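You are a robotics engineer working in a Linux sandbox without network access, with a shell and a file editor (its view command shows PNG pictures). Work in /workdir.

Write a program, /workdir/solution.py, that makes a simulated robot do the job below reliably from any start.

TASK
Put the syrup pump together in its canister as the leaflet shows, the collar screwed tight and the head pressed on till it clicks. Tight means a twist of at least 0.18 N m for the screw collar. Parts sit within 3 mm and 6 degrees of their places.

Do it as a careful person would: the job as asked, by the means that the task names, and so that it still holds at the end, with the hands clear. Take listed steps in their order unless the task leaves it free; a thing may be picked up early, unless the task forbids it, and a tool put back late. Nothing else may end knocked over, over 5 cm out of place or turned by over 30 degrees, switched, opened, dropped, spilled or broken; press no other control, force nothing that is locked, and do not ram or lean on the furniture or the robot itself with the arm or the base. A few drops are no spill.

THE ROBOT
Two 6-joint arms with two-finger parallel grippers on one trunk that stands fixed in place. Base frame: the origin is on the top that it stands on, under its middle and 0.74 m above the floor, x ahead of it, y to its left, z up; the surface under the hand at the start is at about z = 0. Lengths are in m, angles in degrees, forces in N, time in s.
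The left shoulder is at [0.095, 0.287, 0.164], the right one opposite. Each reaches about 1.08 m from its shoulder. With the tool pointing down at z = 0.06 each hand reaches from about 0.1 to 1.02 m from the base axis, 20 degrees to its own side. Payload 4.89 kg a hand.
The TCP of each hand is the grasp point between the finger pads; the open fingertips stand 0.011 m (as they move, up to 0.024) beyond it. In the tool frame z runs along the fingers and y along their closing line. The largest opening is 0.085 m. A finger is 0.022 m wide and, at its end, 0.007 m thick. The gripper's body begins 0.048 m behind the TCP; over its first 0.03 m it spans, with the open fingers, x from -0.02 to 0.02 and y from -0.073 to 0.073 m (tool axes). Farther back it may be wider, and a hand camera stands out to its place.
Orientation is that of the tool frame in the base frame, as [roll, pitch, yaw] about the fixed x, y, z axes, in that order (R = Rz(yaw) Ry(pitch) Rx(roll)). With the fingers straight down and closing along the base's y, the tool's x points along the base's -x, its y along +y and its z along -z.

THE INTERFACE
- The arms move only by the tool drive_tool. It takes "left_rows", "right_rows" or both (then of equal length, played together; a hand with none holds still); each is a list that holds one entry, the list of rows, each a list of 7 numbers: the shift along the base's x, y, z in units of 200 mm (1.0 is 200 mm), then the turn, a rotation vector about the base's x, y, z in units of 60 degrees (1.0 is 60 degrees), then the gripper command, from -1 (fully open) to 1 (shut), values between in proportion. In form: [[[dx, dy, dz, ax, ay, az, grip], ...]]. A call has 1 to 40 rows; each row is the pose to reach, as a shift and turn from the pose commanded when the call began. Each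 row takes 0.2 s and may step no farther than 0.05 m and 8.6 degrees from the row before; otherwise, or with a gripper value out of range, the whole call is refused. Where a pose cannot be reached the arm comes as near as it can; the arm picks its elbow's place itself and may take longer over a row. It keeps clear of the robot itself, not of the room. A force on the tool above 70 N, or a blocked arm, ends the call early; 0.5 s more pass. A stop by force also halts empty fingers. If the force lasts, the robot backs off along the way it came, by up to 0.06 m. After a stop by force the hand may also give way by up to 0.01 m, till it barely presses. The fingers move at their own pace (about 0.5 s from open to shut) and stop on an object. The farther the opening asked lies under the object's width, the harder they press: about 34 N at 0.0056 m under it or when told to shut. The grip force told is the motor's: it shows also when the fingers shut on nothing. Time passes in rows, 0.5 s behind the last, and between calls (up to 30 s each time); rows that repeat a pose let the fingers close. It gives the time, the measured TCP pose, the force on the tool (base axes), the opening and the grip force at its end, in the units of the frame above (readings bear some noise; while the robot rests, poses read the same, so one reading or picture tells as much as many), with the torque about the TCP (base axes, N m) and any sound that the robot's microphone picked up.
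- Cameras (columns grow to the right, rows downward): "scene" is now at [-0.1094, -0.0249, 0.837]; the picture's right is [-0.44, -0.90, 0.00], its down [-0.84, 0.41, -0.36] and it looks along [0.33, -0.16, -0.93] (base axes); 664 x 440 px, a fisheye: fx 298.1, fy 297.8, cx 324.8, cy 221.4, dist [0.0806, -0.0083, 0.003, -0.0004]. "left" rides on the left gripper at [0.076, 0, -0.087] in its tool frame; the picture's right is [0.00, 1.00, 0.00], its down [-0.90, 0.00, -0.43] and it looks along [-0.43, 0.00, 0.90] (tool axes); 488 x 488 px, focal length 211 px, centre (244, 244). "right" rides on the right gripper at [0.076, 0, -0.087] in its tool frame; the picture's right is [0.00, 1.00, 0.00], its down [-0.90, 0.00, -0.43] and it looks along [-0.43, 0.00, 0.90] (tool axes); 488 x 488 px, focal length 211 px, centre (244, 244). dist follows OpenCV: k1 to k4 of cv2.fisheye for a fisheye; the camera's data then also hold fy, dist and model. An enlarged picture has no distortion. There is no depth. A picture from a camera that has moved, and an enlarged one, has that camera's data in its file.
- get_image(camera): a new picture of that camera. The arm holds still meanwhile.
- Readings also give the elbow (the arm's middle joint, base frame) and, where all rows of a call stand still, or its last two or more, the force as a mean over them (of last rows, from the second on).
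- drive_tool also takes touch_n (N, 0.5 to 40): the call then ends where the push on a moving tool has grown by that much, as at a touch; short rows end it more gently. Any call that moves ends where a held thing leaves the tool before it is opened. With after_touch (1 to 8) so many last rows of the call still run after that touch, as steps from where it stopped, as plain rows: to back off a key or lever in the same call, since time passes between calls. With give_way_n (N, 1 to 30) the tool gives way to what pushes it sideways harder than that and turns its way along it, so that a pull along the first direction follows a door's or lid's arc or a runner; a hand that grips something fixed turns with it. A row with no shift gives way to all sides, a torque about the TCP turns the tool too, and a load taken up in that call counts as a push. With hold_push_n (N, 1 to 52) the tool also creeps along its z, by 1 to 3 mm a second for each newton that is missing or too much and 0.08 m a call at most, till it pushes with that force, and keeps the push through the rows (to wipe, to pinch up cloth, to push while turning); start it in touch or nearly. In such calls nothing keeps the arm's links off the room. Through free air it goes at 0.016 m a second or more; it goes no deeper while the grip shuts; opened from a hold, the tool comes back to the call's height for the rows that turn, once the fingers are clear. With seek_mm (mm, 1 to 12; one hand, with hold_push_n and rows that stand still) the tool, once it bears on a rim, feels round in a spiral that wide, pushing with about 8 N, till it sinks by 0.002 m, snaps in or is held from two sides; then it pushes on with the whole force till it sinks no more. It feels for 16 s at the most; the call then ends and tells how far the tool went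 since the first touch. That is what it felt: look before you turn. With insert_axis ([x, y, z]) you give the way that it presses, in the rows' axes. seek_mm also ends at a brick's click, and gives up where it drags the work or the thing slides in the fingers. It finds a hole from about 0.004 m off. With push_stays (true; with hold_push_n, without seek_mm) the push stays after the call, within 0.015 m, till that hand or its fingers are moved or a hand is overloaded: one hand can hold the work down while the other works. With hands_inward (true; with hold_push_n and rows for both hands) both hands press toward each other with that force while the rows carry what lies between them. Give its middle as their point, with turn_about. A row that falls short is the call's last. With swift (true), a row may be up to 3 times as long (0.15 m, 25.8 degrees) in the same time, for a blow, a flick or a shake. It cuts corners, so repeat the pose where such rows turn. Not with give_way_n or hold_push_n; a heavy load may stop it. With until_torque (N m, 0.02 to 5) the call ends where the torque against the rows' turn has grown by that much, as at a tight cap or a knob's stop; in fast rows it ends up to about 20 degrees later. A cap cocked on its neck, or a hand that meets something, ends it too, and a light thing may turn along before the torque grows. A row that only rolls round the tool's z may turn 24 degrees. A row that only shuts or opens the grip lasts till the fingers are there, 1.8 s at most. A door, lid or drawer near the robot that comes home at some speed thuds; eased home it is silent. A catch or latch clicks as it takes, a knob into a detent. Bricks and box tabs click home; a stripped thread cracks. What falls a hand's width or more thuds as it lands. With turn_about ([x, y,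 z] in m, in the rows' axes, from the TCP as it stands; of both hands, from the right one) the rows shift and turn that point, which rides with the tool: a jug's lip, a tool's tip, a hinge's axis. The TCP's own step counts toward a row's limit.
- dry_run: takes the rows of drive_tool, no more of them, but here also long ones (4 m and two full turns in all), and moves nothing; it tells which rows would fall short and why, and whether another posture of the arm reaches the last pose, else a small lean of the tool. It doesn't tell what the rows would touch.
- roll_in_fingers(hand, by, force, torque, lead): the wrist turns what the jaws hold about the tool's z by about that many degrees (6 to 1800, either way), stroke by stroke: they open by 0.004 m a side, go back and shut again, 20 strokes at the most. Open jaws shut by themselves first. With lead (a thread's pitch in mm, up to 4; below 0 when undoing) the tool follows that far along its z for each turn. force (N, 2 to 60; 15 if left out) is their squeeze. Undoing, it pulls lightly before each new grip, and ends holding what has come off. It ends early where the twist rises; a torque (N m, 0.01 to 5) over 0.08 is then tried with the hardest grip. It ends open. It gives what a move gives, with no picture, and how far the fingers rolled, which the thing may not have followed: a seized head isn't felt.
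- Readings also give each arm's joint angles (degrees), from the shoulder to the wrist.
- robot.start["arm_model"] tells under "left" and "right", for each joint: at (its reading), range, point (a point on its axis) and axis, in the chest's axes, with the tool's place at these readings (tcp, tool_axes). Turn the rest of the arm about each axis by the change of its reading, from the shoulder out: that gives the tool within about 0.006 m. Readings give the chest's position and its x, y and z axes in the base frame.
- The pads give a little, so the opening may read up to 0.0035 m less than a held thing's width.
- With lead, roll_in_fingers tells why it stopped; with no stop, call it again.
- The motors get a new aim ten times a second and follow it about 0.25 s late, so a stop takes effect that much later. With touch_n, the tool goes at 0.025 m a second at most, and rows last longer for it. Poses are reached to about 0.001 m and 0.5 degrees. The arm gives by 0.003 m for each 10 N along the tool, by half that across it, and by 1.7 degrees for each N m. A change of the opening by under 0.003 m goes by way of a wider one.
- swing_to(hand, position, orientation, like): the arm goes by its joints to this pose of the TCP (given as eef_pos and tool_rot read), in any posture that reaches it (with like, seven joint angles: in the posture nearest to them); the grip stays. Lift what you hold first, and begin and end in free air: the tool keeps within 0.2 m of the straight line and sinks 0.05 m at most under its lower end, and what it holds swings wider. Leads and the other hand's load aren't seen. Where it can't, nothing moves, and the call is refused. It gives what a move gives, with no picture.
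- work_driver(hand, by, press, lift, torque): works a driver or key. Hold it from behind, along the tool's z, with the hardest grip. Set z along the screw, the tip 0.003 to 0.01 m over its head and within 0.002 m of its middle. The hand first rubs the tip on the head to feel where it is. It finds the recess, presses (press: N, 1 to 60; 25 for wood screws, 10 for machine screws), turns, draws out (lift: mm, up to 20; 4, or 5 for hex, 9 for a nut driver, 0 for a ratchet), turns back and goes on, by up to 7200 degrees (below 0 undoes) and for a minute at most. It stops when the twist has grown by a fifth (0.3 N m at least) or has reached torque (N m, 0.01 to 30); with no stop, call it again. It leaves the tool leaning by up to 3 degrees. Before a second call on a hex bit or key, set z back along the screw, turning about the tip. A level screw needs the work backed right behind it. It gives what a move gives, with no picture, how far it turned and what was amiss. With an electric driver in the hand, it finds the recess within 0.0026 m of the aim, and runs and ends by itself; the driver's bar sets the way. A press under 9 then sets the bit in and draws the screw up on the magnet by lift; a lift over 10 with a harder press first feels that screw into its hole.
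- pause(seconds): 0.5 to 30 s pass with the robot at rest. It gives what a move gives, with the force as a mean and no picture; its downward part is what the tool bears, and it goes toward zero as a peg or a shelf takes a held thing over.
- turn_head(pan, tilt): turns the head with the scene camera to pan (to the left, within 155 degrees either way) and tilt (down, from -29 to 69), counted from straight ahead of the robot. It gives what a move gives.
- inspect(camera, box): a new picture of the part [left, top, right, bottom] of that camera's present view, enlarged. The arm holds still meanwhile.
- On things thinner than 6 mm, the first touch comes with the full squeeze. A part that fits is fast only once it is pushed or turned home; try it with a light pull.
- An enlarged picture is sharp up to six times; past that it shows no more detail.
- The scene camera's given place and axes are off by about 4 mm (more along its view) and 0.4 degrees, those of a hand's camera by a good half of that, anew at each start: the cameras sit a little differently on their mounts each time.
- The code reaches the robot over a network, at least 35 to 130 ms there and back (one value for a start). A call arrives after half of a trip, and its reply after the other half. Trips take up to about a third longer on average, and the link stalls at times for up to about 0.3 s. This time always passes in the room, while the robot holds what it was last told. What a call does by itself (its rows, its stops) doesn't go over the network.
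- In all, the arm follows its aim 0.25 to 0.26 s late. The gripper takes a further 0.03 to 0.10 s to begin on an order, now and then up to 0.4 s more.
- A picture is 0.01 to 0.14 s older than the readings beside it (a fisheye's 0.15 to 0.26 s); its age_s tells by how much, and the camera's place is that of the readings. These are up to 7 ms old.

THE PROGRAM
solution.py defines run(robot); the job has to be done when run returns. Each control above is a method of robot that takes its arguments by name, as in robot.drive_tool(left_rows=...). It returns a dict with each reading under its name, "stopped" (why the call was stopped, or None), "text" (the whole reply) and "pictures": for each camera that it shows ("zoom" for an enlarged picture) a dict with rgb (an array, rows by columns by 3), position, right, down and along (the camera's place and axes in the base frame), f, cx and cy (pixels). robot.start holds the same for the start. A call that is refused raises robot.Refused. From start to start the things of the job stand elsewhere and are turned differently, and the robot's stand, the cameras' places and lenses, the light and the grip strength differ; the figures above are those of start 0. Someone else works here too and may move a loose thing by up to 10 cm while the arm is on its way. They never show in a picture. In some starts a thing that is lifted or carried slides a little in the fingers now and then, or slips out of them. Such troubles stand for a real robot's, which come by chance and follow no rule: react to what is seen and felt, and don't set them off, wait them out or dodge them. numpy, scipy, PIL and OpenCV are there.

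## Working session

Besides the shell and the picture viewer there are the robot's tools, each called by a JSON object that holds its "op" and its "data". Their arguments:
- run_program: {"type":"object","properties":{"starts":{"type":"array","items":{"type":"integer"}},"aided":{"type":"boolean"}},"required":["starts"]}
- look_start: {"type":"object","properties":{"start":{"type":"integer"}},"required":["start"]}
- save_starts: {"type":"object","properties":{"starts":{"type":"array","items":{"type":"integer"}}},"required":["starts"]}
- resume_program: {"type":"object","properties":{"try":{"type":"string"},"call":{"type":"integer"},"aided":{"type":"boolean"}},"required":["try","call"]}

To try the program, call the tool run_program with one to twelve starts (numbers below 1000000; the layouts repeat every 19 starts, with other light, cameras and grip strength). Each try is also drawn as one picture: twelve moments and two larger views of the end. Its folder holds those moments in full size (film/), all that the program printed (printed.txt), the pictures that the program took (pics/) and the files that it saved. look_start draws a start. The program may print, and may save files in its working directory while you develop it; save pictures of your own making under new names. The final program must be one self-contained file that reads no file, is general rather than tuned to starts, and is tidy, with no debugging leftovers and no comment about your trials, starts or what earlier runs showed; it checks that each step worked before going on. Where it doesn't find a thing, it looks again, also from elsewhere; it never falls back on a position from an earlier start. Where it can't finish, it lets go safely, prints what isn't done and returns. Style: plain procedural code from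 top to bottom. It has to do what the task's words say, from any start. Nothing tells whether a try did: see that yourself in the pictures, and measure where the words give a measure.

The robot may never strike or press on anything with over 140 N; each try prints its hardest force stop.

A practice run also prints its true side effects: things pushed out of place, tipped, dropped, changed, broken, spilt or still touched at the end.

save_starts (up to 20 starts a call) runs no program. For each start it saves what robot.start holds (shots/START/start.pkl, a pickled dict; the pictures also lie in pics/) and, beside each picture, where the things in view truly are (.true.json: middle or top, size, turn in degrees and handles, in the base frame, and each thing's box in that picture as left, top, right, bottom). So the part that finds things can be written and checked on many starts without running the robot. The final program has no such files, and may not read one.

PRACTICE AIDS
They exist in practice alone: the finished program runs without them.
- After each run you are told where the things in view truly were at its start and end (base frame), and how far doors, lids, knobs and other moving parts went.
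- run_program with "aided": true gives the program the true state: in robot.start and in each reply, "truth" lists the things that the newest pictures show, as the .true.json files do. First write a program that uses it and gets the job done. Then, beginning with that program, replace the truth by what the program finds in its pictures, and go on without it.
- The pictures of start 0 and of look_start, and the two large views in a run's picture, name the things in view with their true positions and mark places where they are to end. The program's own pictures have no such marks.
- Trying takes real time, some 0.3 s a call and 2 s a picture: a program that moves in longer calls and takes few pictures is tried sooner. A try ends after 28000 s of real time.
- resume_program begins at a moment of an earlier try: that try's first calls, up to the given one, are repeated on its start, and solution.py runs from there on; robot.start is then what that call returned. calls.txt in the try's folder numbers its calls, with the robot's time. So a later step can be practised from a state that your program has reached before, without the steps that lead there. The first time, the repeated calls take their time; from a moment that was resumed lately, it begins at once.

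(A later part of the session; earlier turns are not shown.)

```bash
cd /workdir && cat src/k_build.py; cat tools/mk.sh; cat src/dev_midway.py; cat src/dev_hooks.py
```

```text
# ---------------------------------------------------------------- building

# How far above its seat a part rests before it is screwed or pressed home.
LOOSE = {"collar": 0.0135, "head": 0.007}
THREAD_PITCH, TIGHT, PRESS = 3, 0.18, 24


def press(cell, hand, depth, most):
    """Press down in short steps, to this depth or force at the most; tells whether a click came."""
    clicked = False
    for _ in range(int(depth / 0.0015)):
        reply = drive(cell, hand, shifted(tool_pose(cell, hand), -0.0015 * UP))
        clicked = clicked or "snap" in reply["text"] or "click" in reply["text"]
        if reply[hand + "_force"][2] > (PRESS / 2 if clicked else most):
            break
    return clicked


def lower_in(cell, hand):
    """Aim the hovering part at the pump and lower it by feel; tells whether it went all the way."""
    check_canister(cell, *SIDE)
    target, top = pump_top(cell)
    views = [look(cell, camera, top - 0.01 * UP, 0.08) for camera in SIDE]
    place, _ = fit(target, cell.places[target], views, all_but(cell, target), reaches=[0.004, 0.002, 0.001, 0.001],
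                   freedom=[0.002, 0.002, 0.001, 1, 1, 1])
    entry = apply(place, height_of(target) * UP)
    measure_load(cell, hand)
    name, in_hand = cell.held[hand]
    rotation = (tool_pose(cell, hand) @ in_hand)[:3, :3]
    rotation = turn_onto(rotation[:, 2], UP) @ rotation
    if name == "head":
        rotation = cell.places["canister"][:3, :3]
    low, guided = release_height(cell, name, in_hand, opening_now(cell, hand)), top[2] - GUIDED[name]
    feet = [entry + 0.015 * UP, entry + 0.005 * UP, [*entry[:2], max(guided, low)],
            [*top[:2], max(guided - 0.004, low)], [*top[:2], low]]
    goals = pose(rotation, feet) @ np.linalg.inv(in_hand)
    glide(cell, hand, goals[0], 0.005)
    for k, goal in enumerate(goals[1:]):
        if glide(cell, hand, goal, 0.002, touch_n=4)["stopped"]:
            break
        if k == 0:
            settle(cell, hand, goal)
    deep = max(low + 0.008, guided - 0.03, SEAT[name] + LOOSE.get(name, 0) + 0.003)
    if (tool_pose(cell, hand) @ in_hand)[2, 3] > deep:
        drive(cell, hand, [tool_pose(cell, hand)] * 2, hold_push_n=4, seek_mm=4, insert_axis=[0, 0, -1])
    return (tool_pose(cell, hand) @ in_hand)[2, 3] < deep


def press_on(cell, hand, way):
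    """Set the held head square on the stem, its spout over the label, and press till it clicks."""
    for _ in range(4):
        views = measure_load(cell, hand)
        spout = apply(tool_pose(cell, hand) @ cell.held[hand][1], [[0.04, 0, 0.024], [0.066, 0, 0.022]])
        watch_load(cell, hand, spout, way, tool_pose(cell, OTHER[hand])[:3, 2])
        measure_load(cell, hand, views)
        in_hand = cell.held[hand][1]
        place = tool_pose(cell, hand) @ in_hand
        square_on = pose(cell.places["canister"][:3, :3], place[:3, 3])
        glide(cell, hand, square_on @ np.linalg.inv(in_hand), 0.002)
        if np.linalg.norm(rotation_between(place, square_on)) < 2.5:
            break
    if press(cell, hand, 0.02, PRESS):
        cell.fastened.add("head")


def put_in(cell):
    """Carry the held part to the pump, lower it in and let it go; gives the hand that did so."""
    for _ in range(3):
        (hand, (name, in_hand)), = cell.held.items()
        way = plan_insertion(cell, hand, name, in_hand, opening_now(cell, hand))
        if way is None:
            hand_over(cell, hand)
            continue
        park(cell, OTHER[hand])
        travel(cell, hand, way[0])
        watch_load(cell, hand, pump_top(cell)[1] + np.outer([0, HOVER, HOVER + 0.4 * height_of(name)], UP), way)
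        if lower_in(cell, hand):
            if name == "head":
                press_on(cell, hand, way)
            let_go(cell, hand)
            cell.places[name] = shifted(seat_of(cell, name), LOOSE.get(name, 0) * UP)
            rise(cell, hand, cell.places[name][2, 3] + height_of(name))
            rise(cell, hand)
            return hand
        rise(cell, hand)
    put_down(cell, *cell.held)
    raise RuntimeError(f"the {name} did not go in")


def over_pump(cell, hand, height):
    """Bring a hand down the pump's axis from above, till its TCP is at this height."""
    choices = cell.places["canister"] @ pose(turn(UP, np.arange(0, 360, 10)) @ POINT_DOWN, height * UP)
    goal = choices[np.nan_to_num(np.abs(joints_for(hand, choices)[:, 5]), nan=360).argmin()]
    park(cell, OTHER[hand])
    travel(cell, hand, backed(goal, 0.29 - height))
    check_canister(cell, hand)
    goal[:2, 3] = cell.places["canister"][:2, 3]
    if glide(cell, hand, goal, 0.004, touch_n=5)["stopped"] and tool_pose(cell, hand)[2, 3] > goal[2, 3] + 0.003:
        raise RuntimeError("the fingers met something above the pump")
    settle(cell, hand, goal)


def last_turn(cell, hand):
    """Turn the collar on by a few degrees with the hardest grip; gives the twist that it takes."""
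    width, twists = set_opening(cell, hand, 0), []
    while len(twists) < 6 and max(twists, default=0) < 2 * TIGHT:
        twists.append(drive(cell, hand, [tool_pose(cell, hand) @ pose(turn(UP, 1))] * 3)[hand + "_ft_torque"][2])
    set_opening(cell, hand, width + SPARE + 0.004)
    return max(twists)


def tighten_collar(cell, hand):
    """Screw the collar down, gripping it as low as the plunger's stem lets the hand come.

    The squeeze is so light that the fingers slip before the canister would turn along."""
    set_opening(cell, hand, grips_of("collar")[0].width + SPARE + 0.004)
    over_pump(cell, hand, SEAT["plunger"] + height_of("plunger") - 0.045)
    for _ in range(5):
        if call(cell, "roll_in_fingers", hand=hand, by=1800, force=6, torque=1.6 * TIGHT, lead=THREAD_PITCH)["stopped"]:
            break
    twist = last_turn(cell, hand)
    rise(cell, hand)
    if twist < 1.3 * TIGHT:
        raise RuntimeError("the collar did not come tight")
    print(f"The collar is tightened to {twist:.2f} N m.")
    cell.fastened.add("collar")


def press_head(cell, hand):
    """Press the head home with the shut fingertips."""
    set_opening(cell, hand, 0)
    over_pump(cell, hand, cell.places["head"][2, 3] + height_of("head") + fingertip(0) + 0.005)
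    if press(cell, hand, 0.035, 2 * PRESS):
        cell.fastened.add("head")
    rise(cell, hand, 0.25)


def off_seat(cell, name):
    """How far a part is from its seat: sideways, upward and in degrees."""
    place, seat = cell.places[name], seat_of(cell, name)
    shift = middle_of(name, place) - middle_of(name, seat)
    tilt = min(angle_between(one[:3, 2], UP) for one in same_places(name, place))
    return np.hypot(*shift[:2]), shift[2], np.linalg.norm(rotation_between(seat, place)) if name == "head" else tilt


def is_on_pump(cell, name, above):
    if name not in cell.places:
        return False
    sideways, upward, degrees = off_seat(cell, name)
    return sideways < 0.004 and -0.003 < upward < above + 0.003 and degrees < 6


def find_on_pump(cell, hand, name):
    place = look_at_pump(cell, hand, name)
    if place is None:
        cell.places.pop(name, None)
        raise RuntimeError(f"the {name} does not show in the pump")
    cell.places[name] = place


def straighten_head(cell, hand):
    """The plunger has some play and may stay leaning: then grip the head again and set it upright."""
    for _ in range(3):
        sideways, _, degrees = off_seat(cell, "head")
        plan = plan_pick(cell, "head", [hand]) if sideways > 0.0018 or degrees > 4 else None
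        if plan is None:
            return
        take_hold(cell, hand, "head", *plan[1:])
        glide(cell, hand, seat_of(cell, "head") @ np.linalg.inv(cell.held[hand][1]), 0.001)
        cell.places["head"] = let_go(cell, hand)
        rise(cell, hand, 0.25)
        find_on_pump(cell, hand, "head")


def build_in(cell, name):
    """One try at a step of the leaflet, going on from however things stand."""
    hand = nearer_hand(cell, "canister")
    if name == "head":
        find_label(cell)
    if name not in cell.fastened and not is_on_pump(cell, name, LOOSE.get(name, 0)):
        if not cell.held:
            pick_up(cell, name)
        hand = put_in(cell)
    if name == "collar" and name not in cell.fastened:
        tighten_collar(cell, hand)
    if name == "head" and name not in cell.fastened:
        press_head(cell, hand)
    find_on_pump(cell, hand, name)
    if "head" in cell.fastened:
        straighten_head(cell, hand)
    if not is_on_pump(cell, name, 0):
        if is_on_pump(cell, name, LOOSE.get(name, 0)):
            cell.fastened.discard(name)
        raise RuntimeError(f"the {name} does not sit in its place")
    cell.built.append(name)


def take_stock(cell):
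    """After trouble: get the hands clear and find everything again."""
    call(cell, "pause", seconds=1)
    cell.held = {hand: load for hand, load in cell.held.items() if load[0] not in cell.fastened}
    for hand in SIDE:
        if hand not in cell.held and cell.asked[hand] == 0:
            set_opening(cell, hand, max(cell.held_width[hand], opening_now(cell, hand)) + SPARE)
        rise(cell, hand, 0.25)
    in_hands = [name for name, _ in cell.held.values()]
    survey(cell, [name for name in MATERIAL if name not in cell.built[1:] + in_hands], ["leaflet", "canister"])
    name = list(SEAT)[len(cell.built)]
    if name in cell.handled and not in_hands:
        place = look_at_pump(cell, "right", name)
        if place is not None:
            cell.places[name] = place


def persist(cell, step, *arguments):
    """Do a step; where it goes wrong, take stock and try again."""
    for attempt in range(12):
        try:
            if attempt:
                take_stock(cell)
            return step(cell, *arguments)
        except (RuntimeError, ValueError, cv2.error) as trouble:
            print(f"Trouble: {trouble}.")
        if cell.bumps > 1:
            raise RuntimeError("something unseen is in the arms' way")
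    raise RuntimeError("the step failed again and again")


def clear_hands(cell):
    for hand in SIDE:
        rise(cell, hand, 0.25)
    for hand in list(cell.held):
        put_down(cell, hand)
    for hand in SIDE:
        park(cell, hand)


def run(robot):
    cell = SimpleNamespace(robot=robot, readings=dict(robot.start), places={}, bumps=0, cornered=set(), farthest_part=0.0,
                           far=max(robot.start[hand + "_eef_pos"][0] for hand in SIDE) + 0.06,
                           built=["canister"], handled=set(), fastened=set(), missed_grips=[],
                           ruled_out={name: [] for name in MATERIAL},
                           held={}, held_width=dict.fromkeys(SIDE, 0.0), asked=dict.fromkeys(SIDE, FULL_OPENING),
                           gains={}, mount={}, mount_error=dict.fromkeys(SIDE, np.eye(4)))
    for hand in SIDE:
        cell.mount[hand] = np.linalg.inv(tool_pose(cell, hand)) @ camera_pose(robot.start["pictures"][hand])
    try:
        for hand in SIDE:
            draw_back(cell, hand)
        persist(cell, survey, ["leaflet", "canister"], ["leaflet", "canister"])
        for hand in ("right", "left"):
            persist(cell, calibrate, hand)
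        cell.places = {name: cell.places[name] for name in ("leaflet", "canister")}
        persist(cell, survey, list(MATERIAL), ["leaflet", "canister"])
        for name in PARTS:
            persist(cell, build_in, name)
        sideways, upward, degrees = off_seat(cell, "head")
        off = 1000 * np.hypot(sideways, upward)
        print(f"The pump is put together; its head sits {off:.1f} mm and {degrees:.1f} degrees off.")
    except RuntimeError as trouble:
        print(f"Giving up, as {trouble}. Not done: {', '.join(list(SEAT)[len(cell.built):])}.")
    try:
        clear_hands(cell)
    except RuntimeError as trouble:
        print(f"The hands could not be parked: {trouble}.")
cd /workdir; cat src/[a-z]_*.py src/dev_tools.py src/dev_hooks.py "$@" > solution.py; python3 -m py_compile solution.py
_old_persist = persist
def persist(cell, step, *a):
    if a and a[0] in ("barrel", "ball", "spring", "plunger", "collar"): return
    if a and isinstance(a[0], list) and "ring" in a[0]:
        cell.built = list(SEAT)[:6]; cell.fastened.add("collar"); set_place(cell, "canister", cell.places["canister"])
        a = ([n for n in a[0] if n not in cell.built[1:]], a[1])
    return _old_persist(cell, step, *a)
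class _Robot:
    def __init__(self, robot): self._r = robot; self.start = dict(robot.start); self.start["pictures"] = {h: robot.get_image(camera=h)["pictures"][h] for h in SIDE}
    def __getattr__(self, k): return getattr(self._r, k)
_old_run = run
def run(robot): _old_run(_Robot(robot))
_db = draw_back
def draw_back(cell, hand): cell.far = .66; _db(cell, hand)

import sys as _sys, resource as _res, traceback as _tb
_L = open("log.txt", "w"); _S = {"cell": None, "n": 0, "truth": {}}
def _log(*a):
    c = _S["cell"]; print(f"{_S['n']:4d} {c.readings['time'] if c else 0:5.0f}", *a, file=_L, flush=True)
def _callers(k=2):
    f = _sys._getframe(k); out = []
    while f:
        if f.f_code.co_name[0] not in "_<" and f.f_code.co_name not in ("persist", "run", "picture_of", "call", "drive", "glide"): out.append(f.f_code.co_name)
        f = f.f_back
    return out
def _hook(name):
    def _deco(g):
        f = globals()[name]; globals()[name] = lambda *a, **k: g(f, *a, **k)
    return _deco
def _err(name, p):
    if p is None: return "None"
    t = _S["truth"].get(name); c = apply(p, [.029 * (name == "head"), 0, height_of(name) / 2])
    s = f"at {c * 1000} tilt {angle_between(p[:3, 2], UP):.1f}"
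    if t: s += f" err {(c - t['centre']) * 1000} ttilt {t['tilt']}"
    if t and name in ("head", "canister"): s += f" dyaw {(np.degrees(np.arctan2(p[1, 0], p[0, 0])) - t['yaw'] + 270) % 360 - 180:.1f}"
    return s
@_hook("call")
def _(f, cell, control, **k):
    _S["cell"] = cell; _S["n"] += 1; cell.readings.pop("truth", None)
    try: r = f(cell, control, **k)
    finally:
        R = cell.readings
        for t in R.get("truth", []): _S["truth"][t["name"].split()[-1] if "board" not in t["name"] else "tube board" if t["centre"][2] > .03 else "pin board"] = t
        extra = [l for l in R["text"].split("\n") if l and not l.startswith(("left_", "right_", "left joints", "right joints", "chest", "head pan", "time", "stops so far"))]
        if extra and control != "inspect": _log("  !", _callers()[:1], [e[:150] for e in extra])
    if control == "roll_in_fingers": _log("    rolled", R[k["hand"] + "_eef_pos"], R[k["hand"] + "_ft_torque"])
    if _callers()[0] == "last_turn": h = [x for x in SIDE if x + "_rows" in k][0]; _log("    twist", R[h + "_ft_torque"], R[h + "_force"])
    if _callers()[0] == "press": h = [x for x in SIDE if x + "_rows" in k][0]; _log("    press", R[h + "_eef_pos"], R[h + "_force"])
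    return r
def _keep(cell, v):
    v["tag"] = "/".join(_callers(3)[:3]); p = dev_pack(v)
    p.update(n=_S["n"], gains=dict(cell.gains), places=dict(cell.places), held=dict(cell.held), built=list(cell.built), tools={h: tool_pose(cell, h) for h in SIDE}, truth=dict(_S["truth"])); DEV["views"].append(p); return v
@_hook("look")
def _(f, cell, *a): return _keep(cell, f(cell, *a))
@_hook("look_wide")
def _(f, cell, *a): return _keep(cell, f(cell, *a))
for _n in ("find_at", "find_between"):
    @_hook(_n)
    def _(f, cell, name, *a):
        r = f(cell, name, *a); _log("   ", f.__name__, _callers()[:1], name, f"{r[1]:.2f}", _err(name, r[0])); return r
@_hook("fit")
def _(f, name, *a, **k):
    r = f(name, *a, **k)
    if _callers()[0] not in ("home_in", "measure_load"): _log("    fit", _callers()[:2], name, f"{r[1]:.2f}", _err(name, r[0]), f"moved {(r[0] - a[0])[:3, 3] * 1000}")
    return r
@_hook("home_in")
def _(f, name, *a):
    r = f(name, *a)
    if _callers()[0] == "look_at_pump": _log("    home_in", name, f"{r[1]:.2f}", _err(name, r[0]))
    return r
@_hook("measure_load")
def _(f, cell, hand, *a):
    r = f(cell, hand, *a); n, ih = cell.held[hand]; _log("    load", _callers()[:1], n, len(r), _err(n, tool_pose(cell, hand) @ ih)); return r
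@_hook("fit_mount")
def _(f, *a):
    r = f(*a); _log("    mount", r[0][:3, 3] * 1000, _err("canister", r[1]), np.array(r[2]) * 100); return r
@_hook("set_opening")
def _(f, cell, hand, o):
    r = f(cell, hand, o)
    if o == 0: _log("    shut", r, cell.readings[hand + "_gripper_force"], cell.readings[hand + "_force"])
    return r
@_hook("plan_pick")
def _(f, *a):
    r = f(*a); _log("    plan", r and (r[0], r[2].tilt, round(float(r[2].cost), 1))); return r
@_hook("lower_in")
def _(f, cell, hand):
    r = f(cell, hand); _log("    lowered", r, (tool_pose(cell, hand) @ cell.held[hand][1])[:3, 3] * 1000, cell.readings[hand + "_force"]); return r
@_hook("ring_brightness")
def _(f, *a):
    r = f(*a); _log(f"    rings {a[2]} median {np.median(r):.0f} ridge {np.median((np.maximum.accumulate(r) / r).max(0)):.2f}"); return r
@_hook("find_label")
def _(f, cell):
    f(cell); _log("    label", _err("canister", cell.places["canister"]))
for _n in "survey calibrate build_in pick_up put_in tighten_collar press_head look_at_pump take_stock hand_over put_down clear_hands go_to_see in_barrel nudge take_hold".split():
    @_hook(_n)
    def _(f, *a, **k):
        if f.__name__ != "go_to_see": _log(f.__name__, *[x for x in a if isinstance(x, str)])
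        try: r = f(*a, **k)
        except RuntimeError as e:
            if not hasattr(e, "seen"): e.seen = 1; _log("  TROUBLE", e, [x.name for x in _tb.extract_tb(e.__traceback__) if x.name[0] not in "_<"])
            raise
        if r is False: _log("   ", f.__name__, "False", _callers()[:2])
        return r
@_hook("run")
def _(f, robot):
    t0 = _time.time()
    try: f(robot)
    finally:
        pickle.dump(DEV["views"], open("views.pkl", "wb")); _log("END real", round(_time.time() - t0), "cpu", round(_time.process_time()), "MB", _res.getrusage(0).ru_maxrss // 1000)
```

```bash
cd /workdir && grep -n "^def " src/e_move.py src/f_see.py src/i_survey.py src/h_find.py; sed -n '/^def rise/,$p' src/e_move.py; cat src/i_survey.py; cat tools/replay.py; cat tools/plan.py; cat src/dev_resume.py
```

```text
src/e_move.py:11:def call(cell, control, **arguments):
src/e_move.py:25:def tool_pose(cell, hand):
src/e_move.py:30:def joints_now(cell, hand):
src/e_move.py:34:def opening_now(cell, hand):
src/e_move.py:38:def hand_and_load(cell, hand):
src/e_move.py:43:def body_spheres(hand, joints, at_hand):
src/e_move.py:48:def room_gap(cell, spheres, but=()):
src/e_move.py:59:def arm_gap(cell, hand, joints, at_hand, other=None):
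src/e_move.py:75:def other_arm(cell, hand):
src/e_move.py:79:def parked_arm(hand):
src/e_move.py:83:def near_pump(cell, spheres):
src/e_move.py:91:def free_gap(cell, hand, joints, at_hand, other):
src/e_move.py:100:def find_route(cell, hand, goal):
src/e_move.py:132:def drive(cell, hand, poses, **options):
src/e_move.py:144:def set_opening(cell, hand, opening):
src/e_move.py:150:def eased(count):
src/e_move.py:156:def straight_poses(start, goal, shares):
src/e_move.py:161:def glide(cell, hand, goal, step=0.02, **options):
src/e_move.py:167:def settle(cell, hand, goal, within=0.0004):
src/e_move.py:177:def travel(cell, hand, goal):
src/f_see.py:5:def camera_pose(picture):
src/f_see.py:10:def robot_solids(cell, hands, camera):
src/f_see.py:23:def all_but(cell, *names):
src/f_see.py:29:def balanced(rgb, gains):
src/f_see.py:33:def make_view(cell, camera, picture, depth):
src/f_see.py:41:def eye_pose(cell, hand, tool):
src/f_see.py:45:def look(cell, hand, point, size):
src/f_see.py:56:def joined(tiles, axis):
src/f_see.py:64:def look_wide(cell, hand):
src/f_see.py:73:def project(view, points):
src/f_see.py:78:def sample(image, pixels):
src/f_see.py:84:def blurred(image, blur):
src/f_see.py:88:def shows(view, points, others, grow=0.001):
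src/f_see.py:97:def pixel_size(view, point):
src/f_see.py:101:def vantages(cell, hand, point, distances, leans):
src/f_see.py:114:def go_to_see(cell, hand, points, distances, leans, but=(), suits=None, other=None):
src/i_survey.py:13:def park(cell, hand):
src/i_survey.py:18:def rise(cell, hand, level=None):
src/i_survey.py:38:def draw_back(cell, hand):
src/i_survey.py:45:def set_place(cell, name, place):
src/i_survey.py:54:def find_between(cell, name, views, corners, ruled_out=()):
src/i_survey.py:63:def find_on_table(cell, name, views):
src/i_survey.py:68:def find_at(cell, name, views, place):
src/i_survey.py:74:def white_balance(views):
src/i_survey.py:83:def overview(cell, hand, spots):
src/i_survey.py:96:def survey(cell, names, needed):
src/i_survey.py:122:def calibrate(cell, hand):
src/i_survey.py:143:def picture_of(cell, hand, name, place):
src/i_survey.py:149:def close_views(cell, hand, name, place, leans, but):
src/i_survey.py:162:def rule_out(cell, name, place):
src/i_survey.py:168:def locate(cell, hand, name):
src/i_survey.py:183:def check_canister(cell, *hands):
src/i_survey.py:195:def stripe_votes(cell, view):
src/i_survey.py:206:def find_label(cell):
src/i_survey.py:229:def ring_brightness(view, middle, inner, outer):
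src/i_survey.py:235:def in_barrel(cell, hand, name):
src/i_survey.py:250:def look_at_pump(cell, hand, name):
src/h_find.py:11:def ramp(values, none, full):
src/h_find.py:15:def square(reach):
src/h_find.py:19:def material_map(rgb, mm, material):
src/h_find.py:44:def likeness(view, name, points):
src/h_find.py:53:def probes(name):
src/h_find.py:69:def size_of(name):
src/h_find.py:73:def colour_share(name, place, places, views, others):
src/h_find.py:84:def edge_maps(view, shrink):
src/h_find.py:96:def edge_share(name, place, places, views, others, slack):
src/h_find.py:114:def best_of(name, place, places, views, others, slack):
src/h_find.py:119:def home_in(name, guess, views, others, freedom, axes=np.eye(3)):
src/h_find.py:134:def colour_at(name, grid, views, others):
src/h_find.py:146:def floor_grid(xs, ys, others):
src/h_find.py:154:def colour_spots(name, views, others, low, high):
src/h_find.py:171:def resting_guesses(name, spot, views, others):
src/h_find.py:194:def freedom_of(name, place):
src/h_find.py:202:def is_covered(name, place, others):
src/h_find.py:208:def search(name, views, others, low, high):
src/h_find.py:219:def ball_likeness(view, middles):
src/h_find.py:234:def search_ball(views, others, low, high, tee):


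# ---------------------------------------------------------------- looking round

# Spots (x, y, yaw) for pictures of the whole table; the second round looks from the other side.
OVERVIEWS = ({"left": [(0.5, 0.1, 0), (0.35, 0.32, 0)], "right": [(0.35, -0.1, 0), (0.5, -0.36, 0)]},
             {"left": [(0.28, 0.08, 120), (0.4, 0.5, 120)], "right": [(0.28, -0.12, -120), (0.4, -0.5, -120)]})
PAPER = np.array([1.03, 1.0, 0.93])
SURE = 0.27
BLIND_SPOT = lathe((-20, 20, 25, 25, 0))


def park(cell, hand):
    if not np.allclose(tool_pose(cell, hand), PARKED[hand], atol=0.02):
        travel(cell, hand, PARKED[hand])


def rise(cell, hand, level=None):
    """Lift a hand, with all that it holds, above the level or the pump and away from the back of the table.

    A hand that has come up against the robot's own limits first backs out along its fingers."""
    if hand in cell.cornered:
        cell.cornered.remove(hand)
        glide(cell, hand, backed(tool_pose(cell, hand), 2 * STANDOFF), 0.005, touch_n=5)
    now, at_hand = tool_pose(cell, hand), hand_and_load(cell, hand)
    x, _, z = apply(now, at_hand[:, :3]).T
    lowest, retreat = (z - at_hand[:, 3]).min(), max((x + at_hand[:, 3]).max() - cell.far, 0)
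    goal = None
    for lift in np.arange(0.02, (level or pump_top(cell)[1][2]) + 0.04 - lowest, 0.02):
        higher = shifted(now, [-retreat, 0, lift])
        if arm_gap(cell, hand, joints_for(hand, higher), at_hand, other_arm(cell, hand)) < 0.003:
            break
        goal = higher
    if goal is not None:
        glide(cell, hand, goal)


def draw_back(cell, hand):
    """Bring a hand up and straight toward the robot, away from whatever stands at the back of the table."""
    rise(cell, hand, 0.28)
    x, _, z = PARKED[hand][:3, 3]
    glide(cell, hand, pose(POINT_DOWN, [x, tool_pose(cell, hand)[1, 3], z]))


def set_place(cell, name, place):
    """Note where a thing is; the parts that are built in go with the canister."""
    cell.places[name] = shifted(place, (TABLE - place[2, 3]) * UP) if name == "canister" or "board" in name else place
    if name == "canister":
        cell.places.update({part: seat_of(cell, part) for part in cell.built})
    if name == "leaflet":
        cell.far = place[0, 3] + 0.08


def find_between(cell, name, views, corners, ruled_out=()):
    rods, boxes = all_but(cell, name)
    others = (np.vstack([rods] + [placed_rods(pose(position=spot), BLIND_SPOT) for spot in ruled_out]), boxes)
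    if name != "ball":
        return search(name, views, others, *corners)
    tee = apply(cell.places["tube board"], TEE) if "tube board" in cell.places else np.full(3, np.inf)
    return search_ball(views, others, *corners, tee)


def find_on_table(cell, name, views):
    corners = np.array([[-0.02, -0.665], [cell.far + 0.06 if name in PARTS else 0.72, 0.665]])
    return find_between(cell, name, views, corners, cell.ruled_out[name])


def find_at(cell, name, views, place):
    if name != "ball":
        return home_in(name, place, views, all_but(cell, name), freedom_of(name, place))
    return find_between(cell, name, views, place[:2, 3] + [[-0.008], [0.008]])


def white_balance(views):
    """Gains that give the colour of paper to the brightest tenth of the table, which is mostly the leaflet."""
    grid = floor_grid(np.arange(0.1, 0.7, 0.005), np.arange(-0.5, 0.5, 0.005), solids({})).reshape(-1, 3)
    colours = np.vstack([sample(blurred(view["rgb"], 2), project(view, grid[shows(view, grid, solids({}))])) for view in views])
    colours = colours[colours.max(1) < 250]
    white = np.median(colours[colours[:, 2] >= np.percentile(colours[:, 2], 90)], axis=0)
    return PAPER * white[1] / white


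def overview(cell, hand, spots):
    """Wide pictures from these spots; a camera's first ones also set its white balance."""
    park(cell, OTHER[hand])
    views = []
    for x, y, yaw in spots:
        travel(cell, hand, pose(turn(UP, yaw) @ POINT_DOWN, [x, y, 0.42]))
        views.append(look_wide(cell, hand))
    if hand in cell.gains:
        return views
    cell.gains[hand] = white_balance(views)
    return [{**view, "rgb": balanced(view["rgb"], cell.gains[hand])} for view in views]


def survey(cell, names, needed):
    """Find the things in pictures of the whole table, looking again from elsewhere while one is missing.

    In the end a doubtful find of a part is taken too, since a close look comes before any grip."""
    views, before = [], dict(cell.places)
    for spots in OVERVIEWS:
        for hand in SIDE:
            views += overview(cell, hand, spots[hand])
        names = [name for name in names if name not in cell.places or find_at(cell, name, views, cell.places[name])[1] < SURE]
        for name in names:
            if name != "canister":
                cell.places.pop(name, None)
        for name in list(names):
            found = [find_on_table(cell, name, views)]
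            if name in before:
                found.append(find_at(cell, name, views, before[name]))
            place, sureness = max(found, key=lambda one: one[1])
            if sureness > (0.6 * SURE if spots is OVERVIEWS[-1] and name in PARTS else SURE):
                set_place(cell, name, place)
                names.remove(name)
        if not names:
            return
    if set(names) & set(needed):
        raise RuntimeError(f"not found: {', '.join(names)}")


def calibrate(cell, hand):
    """Measure how a hand's camera sits on its mount, by looking at the canister from several sides."""
    park(cell, OTHER[hand])
    middle, poses, views = middle_of("canister", cell.places["canister"]), [], []
    for lean in (45, 45, 10, 45, 10):
        def unlike(goal):
            return all(np.linalg.norm(rotation_between(goal, one)) > 70 and
                       angle_between(goal[:3, 2], one[:3, 2]) > lean - 10 for one in poses)

        if go_to_see(cell, hand, middle + 0.02 * UP, [0.32, 0.36], [lean, lean - 10], ["canister"], unlike):
            poses.append(tool_pose(cell, hand))
            views.append(look(cell, hand, middle, 0.2))
    if len(views) < 3:
        raise RuntimeError(f"the {hand} hand cannot look round the canister")
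    error, canister, agreements = fit_mount(cell.places["canister"], views)
    if min(agreements) < 0.3:
        raise RuntimeError("the canister is not where it was")
    cell.mount_error[hand] = error
    set_place(cell, "canister", canister)


def picture_of(cell, hand, name, place):
    points = apply(place, load_rims(name))
    middle = (points.min(0) + points.max(0)) / 2
    return look(cell, hand, middle, 2 * np.linalg.norm(points - middle, axis=1).max() + 0.045)


def close_views(cell, hand, name, place, leans, but):
    """Close pictures of a thing from two sides."""
    points, sights, views = load_spheres(name, place)[:, :3] + 0.003 * UP, [], []
    for _ in range(2):
        if go_to_see(cell, hand, points, [0.26, 0.31, 0.37], leans, but,
                     lambda goal: all(angle_between(goal[:3, 2], sight) > 1.5 * leans[0] for sight in sights)):
            sights.append(tool_pose(cell, hand)[:3, 2])
            views.append(picture_of(cell, hand, name, place))
    if not views:
        raise RuntimeError(f"the {hand} hand finds no place to look at the {name} from")
    return views


def rule_out(cell, name, place):
    """Make the next survey look for a part elsewhere."""
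    cell.places.pop(name, None)
    cell.ruled_out[name].append(middle_of(name, place))


def locate(cell, hand, name):
    """Measure a loose part's place from close by; where that fails, the place stays ruled out."""
    guess = cell.places[name]
    rule_out(cell, name, guess)
    views = close_views(cell, hand, name, guess, [20, 30, 10, 40], [name])
    corners = middle_of(name, guess)[:2] + [[-0.045], [0.045]]
    place, sureness = max(find_at(cell, name, views, guess), find_between(cell, name, views, corners), key=lambda one: one[1])
    if sureness < 0.8 * SURE:
        raise RuntimeError(f"the {name} is not where it was")
    cell.ruled_out[name].pop()
    cell.places[name] = place
    if sureness > 1.3 * SURE:
        cell.farthest_part = max(cell.farthest_part, apply(place, load_rims(name))[:, 0].max() + 0.001)


def check_canister(cell, *hands):
    """Make sure that the canister has not been moved, as far as these hands' cameras see it; gives their pictures."""
    before, others = cell.places["canister"], all_but(cell, "canister")
    views = [picture_of(cell, hand, "canister", before) for hand in hands]
    if sum(shows(view, apply(before, probes("canister")), others).mean() for view in views) > 0.4:
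        place, agreed = fit("canister", before, views, others, [0.004, 0.002, 0.001, 0.001], freedom_of("canister", before))
        if agreed < 0.3 or np.linalg.norm(place[:3, 3] - before[:3, 3]) > 0.007:
            raise RuntimeError("the canister is not where it was")
        set_place(cell, "canister", place)
    return views


def stripe_votes(cell, view):
    """For each degree round the canister: 1 where the label's orange stripe shows, -1 where it doesn't, else 0."""
    outward = turn(UP, np.arange(360))[:, :, 0]
    rings = cell.places["canister"][:3, 3] + 0.0552 * outward + np.array([0.078, 0.085, 0.092])[:, None, None] * UP
    logs = np.log(sample(view["rgb"], project(view, rings)) + 12)
    below, stripe, above = logs[..., 0] - logs[..., 1]
    facing = angle_between(outward[:, :2], (view["eye"][:3, 3] - rings[1])[:, :2]) < 75
    seen = facing & shows(view, rings[1], all_but(cell, "canister"))
    return seen * (2 * ramp(stripe - np.maximum(below, above), 0.05, 0.3) - 1)


def find_label(cell):
    """Go round the canister till its whole label shows, and turn its x axis there."""
    bearing = np.degrees(np.arctan2(cell.places["canister"][1, 0], cell.places["canister"][0, 0]))
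    for _ in range(7):
        outward = turn(UP, bearing)[:, 0]
        point = cell.places["canister"][:3, 3] + 0.058 * outward + 0.085 * UP
        for hand in sorted(SIDE, key=lambda one: (one in cell.held, -SIDE[one] * outward[1])):
            park(cell, OTHER[hand])
            if go_to_see(cell, hand, point, [0.28, 0.34], [45, 35, 25],
                         suits=lambda goal: angle_between(-goal[:2, 2], outward[:2]) < 15):
                break
        else:
            bearing += 50
            continue
        votes = stripe_votes(cell, *check_canister(cell, hand))
        covered = sum(np.roll(votes, shift) for shift in range(-36, 37))
        if covered.max() > 64:
            set_place(cell, "canister", pose(turn(UP, covered.argmax()), cell.places["canister"][:3, 3]))
            return
        bearing = covered.argmax() if covered.max() > 6 else bearing + 130
    raise RuntimeError("the canister's label was not found")


def ring_brightness(view, middle, inner, outer):
    """The picture's brightness on level circles round a point, from the inner radius to the outer one."""
    points = middle + np.linspace(inner, outer, 17)[:, None, None] * turn(UP, np.arange(0, 360, 5))[:, :, 0]
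    return sample(view["rgb"], project(view, points)).mean(-1) + 5


def in_barrel(cell, hand, name):
    """Look straight down the barrel: the ball brightens its dark bottom, and the spring's last coil glitters."""
    mouth = pump_top(cell)[1]
    if not go_to_see(cell, hand, mouth, [0.15, 0.18], [0], cell.built):
        raise RuntimeError(f"the {hand} hand cannot look into the barrel")
    check_canister(cell, hand)
    view = look(cell, hand, mouth, 0.04)
    floor, coil = apply(seat_of(cell, "spring"), np.outer([0, height_of("spring")], UP))
    if name == "ball":
        middle, border = ring_brightness(view, floor, 0.001, 0.004), ring_brightness(view, floor, 0.009, 0.0115)
        return np.median(middle) > 1.9 * np.median(border)
    rings = ring_brightness(view, coil, 0.0075, 0.0115)
    return np.median((np.maximum.accumulate(rings) / rings).max(0)) > 1.7


def look_at_pump(cell, hand, name):
    """Where a part sits in or on the pump, or None."""
    park(cell, OTHER[hand])
    seat = seat_of(cell, name)
    if name in ("ball", "spring"):
        return seat if in_barrel(cell, hand, name) else None
    views = close_views(cell, hand, name, shifted(seat, 0.01 * UP), [50, 40, 60], [name, *cell.built])
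    check_canister(cell, hand)
    others = all_but(cell, name)
    found = [home_in(name, shifted(seat, lift * UP), views, others, [0.002, 0.002, 0.004, 3, 3, 3]) for lift in (0, 0.012)]
    place = max(found, key=lambda one: one[1])[0]
    return place if agreement_at(name, place, views, others) > 0.38 else None
# offline views from the pics/ of an un-aided run
exec(open('/workdir/tools/lib.py').read())
def pic(run, i, cam='zoom'):
    p = json.load(open(f'/workdir/runs/{run}/pics/{i:03d}_{cam}.json')); p['rgb'] = cv2.imread(f'/workdir/runs/{run}/pics/{i:03d}_{cam}.png')[..., ::-1].copy(); return p
MOUNT = pose(Rotation.from_matrix(np.column_stack([[0,1,0],[-.9033,0,-.429],[-.429,0,.9033]])).as_matrix(), [.0765,0,-.0868])
def new_cell(): return SimpleNamespace(places={}, held={}, built=['canister'], readings={}, mount=dict.fromkeys(SIDE, MOUNT), mount_error=dict.fromkeys(SIDE, np.eye(4)), far=.7, gains={}, missed_grips=[], bumps=0, cornered=set(), farthest_part=0.0, ruled_out={n:[] for n in MATERIAL})
def set_tool(cell, hand, tool, width=.085):
    R = cell.readings; R[hand+'_eef_pos'] = tool[:3,3]; R[hand+'_tool_rot'] = Rotation.from_matrix(tool[:3,:3]).as_euler('xyz', degrees=True)
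    R[hand+'_joint angles'] = np.insert(joints_for(hand, tool)[0], 2, 0); R[hand+'_width'] = width
def view_of(cell, run, i, hand, depth=.26, wide=False, width=.085):
    p = pic(run, i); set_tool(cell, hand, camera_pose(p) @ np.linalg.inv(MOUNT), width); set_tool(cell, OTHER[hand], PARKED[OTHER[hand]])
    if wide:
        p['rgb'] = joined([joined([pic(run, i+2*c+r)['rgb'] for r in (0,1)], 0) for c in range(3)], 1); depth = p['position'][2]
    return make_view(cell, hand, p, depth)
import sys; sys.path.insert(0,'/workdir/tools'); from lib import *
from fake import Fake
def fake_cell(n):
    robot=Fake(globals(),n)
    cell = SimpleNamespace(robot=robot, readings=dict(robot.start), places={}, built=["canister"], far=0.9, bumps=0, cornered=set(), farthest_part=0.0, gains={}, ruled_out={n:[] for n in MATERIAL}, fastened=set(), held={}, handled=set(), missed_grips=[], held_width=dict.fromkeys(SIDE, 0.0), asked=dict.fromkeys(SIDE, FULL_OPENING), mount=robot.mount, mount_error=dict.fromkeys(SIDE, np.eye(4)))
    for h in SIDE: rise(cell,h,.38)
    for h in SIDE: park(cell,h)
    P=pickle.load(open(f'/workdir/tools/P{n}.pkl','rb')); P['canister']=pose(turn(UP,truth_full(n)['canister']['yaw']-90),P['canister'][:3,3])
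    for k,p in P.items(): set_place(cell,k,p)
    return cell
if __name__=='__main__':
  for n in map(int,sys.argv[1:]):
    cell=fake_cell(n); o=[]; t0=time.time()
    for name in list(SEAT)[1:]:
        try:
            h,p,g=plan_pick(cell,name,SIDE); T=p@g.tool
            gap=room_gap(cell,carried_spheres(backed(T,np.linspace(0,.04,5)),hand_spheres(g.width+SPARE)),[name]).min()
            w=plan_insertion(cell,h,name,held_as(name,g,np.linalg.inv(g.tool)),g.width)
            o.append(f'{name[:3]} {h[0]} t{g.tilt} l{angle_between(T[:3,2],-UP):.0f} g{gap*1000:.1f} a{1000*arm_gap(cell,h,joints_for(h,T),hand_spheres(g.width+SPARE),parked_arm(OTHER[h])):.0f} '+('NOINS' if w is None else ''))
            if w is None:
                cell.held[h]=(name,np.linalg.inv(g.tool)); cell.readings[h+'_width']=g.width; cell.places.pop(name); r=plan_handover(cell,h); cell.held={}
                o.append('HO none' if r is None else f'HO z{r[0][:3,2]} t{r[1].tilt}')
        except RuntimeError as e: o.append(str(e))
        cell.built.append(name); cell.places[name]=seat_of(cell,name)
    print(n,' | '.join(o),round(time.time()-t0),flush=True)


class _Robot:
    def __init__(self, robot): self._r = robot; self.start = dict(robot.start); self.start["pictures"] = {h: robot.get_image(camera=h)["pictures"][h] for h in SIDE}
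    def __getattr__(self, k): return getattr(self._r, k)
def dev_cell(robot, run, n):
    robot = _Robot(robot); V = [p for p in pickle.load(open(f"/workdir/runs/{run}/views.pkl", "rb")) if p["n"] <= n]; p = V[-1]
    cell = SimpleNamespace(robot=robot, readings=dict(robot.start), places=p["places"], bumps=0, cornered=set(), farthest_part=0.0, far=p["places"]["leaflet"][0, 3] + .08, built=p["built"],
                           handled=set(list(SEAT)[:len(p["built"]) + 1]), fastened={"collar"} & set(p["built"]), missed_grips=[], ruled_out={n: [] for n in MATERIAL}, held={}, mount={}, gains=p.get("gains", {}),
                           held_width={h: robot.start[h + "_width"] for h in SIDE}, asked={h: robot.start[h + "_width"] for h in SIDE},
                           mount_error={q["camera"]: np.linalg.inv(q["given"]) @ q["eye"] for q in V})
    for h in SIDE:
        cell.mount[h] = np.linalg.inv(tool_pose(cell, h)) @ camera_pose(robot.start["pictures"][h]); cell.asked[h] = min(cell.asked[h], FULL_OPENING)
        if robot.start[h + "_gripper_force"] > 5:
            cell.asked[h] = 0
            if robot.start[h + "_width"] > .004 and h in p["held"]: cell.held[h] = p["held"][h]
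    _S["cell"] = cell; _S["n"] = n + 2
    return cell
def run(robot):
    try: dev_main(robot)
    finally: pickle.dump(DEV["views"], open("views.pkl", "wb")); _log("END")
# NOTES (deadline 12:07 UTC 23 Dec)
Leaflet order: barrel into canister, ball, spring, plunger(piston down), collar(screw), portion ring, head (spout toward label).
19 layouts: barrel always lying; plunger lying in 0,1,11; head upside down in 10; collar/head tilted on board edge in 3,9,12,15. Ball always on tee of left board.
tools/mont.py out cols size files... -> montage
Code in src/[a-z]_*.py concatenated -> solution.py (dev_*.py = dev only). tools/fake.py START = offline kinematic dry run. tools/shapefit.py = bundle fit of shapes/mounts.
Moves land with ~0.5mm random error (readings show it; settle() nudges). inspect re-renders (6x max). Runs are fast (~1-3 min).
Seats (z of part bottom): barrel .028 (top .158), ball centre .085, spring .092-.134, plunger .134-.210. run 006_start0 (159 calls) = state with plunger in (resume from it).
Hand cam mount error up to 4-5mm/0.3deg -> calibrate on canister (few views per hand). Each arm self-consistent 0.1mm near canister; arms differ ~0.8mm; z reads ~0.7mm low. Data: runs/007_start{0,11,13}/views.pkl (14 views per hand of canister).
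Head: 'heard: snap' at ~13-15N, head bottom z .198 (top .227); plunger doesn't compress; fingers slide on head at ~30N. Ring r12 seat .162-.176. Joint6 range +-175. 011_start0 call 310 = head hovering.
```

```bash
cd /workdir
cat > solution.py <<'E'
import pickle
def run(robot):
    s = {k: v for k, v in robot.start.items() if k != "pictures"}
    pickle.dump(s, open("state.pkl", "wb"))
    print(s["text"])
E
```

```text
(no output)
```

{"op": "resume_program", "data": {"try": "049_start143", "call": 391}}

```text
start 143: the program ran to its end; ended at 935 s after 0 calls; force stops 0; side effects: pump head is still touched; picture: runs/050_start143/film.png
truly, at the start (base frame, m): syrup canister middle [0.279, -0.047, 0.072], turned 102.0 degrees; pump barrel middle [0.358, -0.179, 0.015], turned 31.0 degrees; steel spring middle [0.147, 0.128, 0.029], turned 136.0 degrees; pump plunger middle [0.345, 0.334, 0.046], turned 85.0 degrees; portion ring middle [0.394, -0.041, 0.007], turned 89.0 degrees; screw collar middle [0.213, -0.423, 0.025], turned -64.0 degrees; pump head middle [0.202, -0.188, 0.015], turned 88.0 degrees; leaflet middle [0.556, -0.151, 0.133], turned -93.0 degrees; parts board middle [0.305, -0.378, 0.017], turned -91.0 degrees; parts board middle [0.248, 0.218, 0.042], turned -80.0 degrees
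truly, at the end (base frame, m): syrup canister middle [0.278, -0.047, 0.072], turned 100.0 degrees; pump barrel middle [0.278, -0.047, 0.093], turned 104.0 degrees; pump plunger middle [0.278, -0.047, 0.172], turned 42.0 degrees; portion ring middle [0.278, -0.047, 0.169], turned -4.0 degrees; screw collar middle [0.278, -0.047, 0.146], turned 109.0 degrees; pump head middle [0.416, 0.016, 0.374], turned -26.0 degrees; leaflet middle [0.556, -0.151, 0.133], turned -93.0 degrees; parts board middle [0.248, 0.219, 0.042], turned -80.0 degrees
time: 935.0
left_eef_pos: [0.4002, 0.0152, 0.3455]
left_tool_rot: [38.2, -45.5, 34.7]
left_force: [0.3, -0.2, 0.3]
left_ft_torque: [0.03, -0.01, -0.01]
left_width: 0.0351
left_gripper_force: 20.9
left_joint angles: [10.6, 36.0, 0.0, 104.8, -43.8, 33.6, -64.1]
left_elbow: [0.3051, 0.3657, 0.5131]
right_eef_pos: [0.4201, -0.5488, 0.4204]
right_tool_rot: [179.9, 0.0, 180.0]
right_force: [-0.1, -0.4, -0.6]
right_ft_torque: [-0.02, -0.01, -0.02]
right_width: 0.0368
right_gripper_force: 0.0
right_joint angles: [-40.3, -16.8, 0.0, 93.3, 76.4, 89.9, -40.3]
right_elbow: [-0.0287, -0.3357, 0.5715]
right joints allow a turn about the tool's z of: [210.0, -130.0]
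chest position: [-0.0001, -0.0, 0.164]
chest axes: [[1.0, 0.0, 0.0], [0.0, 1.0, 0.0], [0.0, 0.0, 1.0]]
head pan, tilt: [11.4, 49.5]
```

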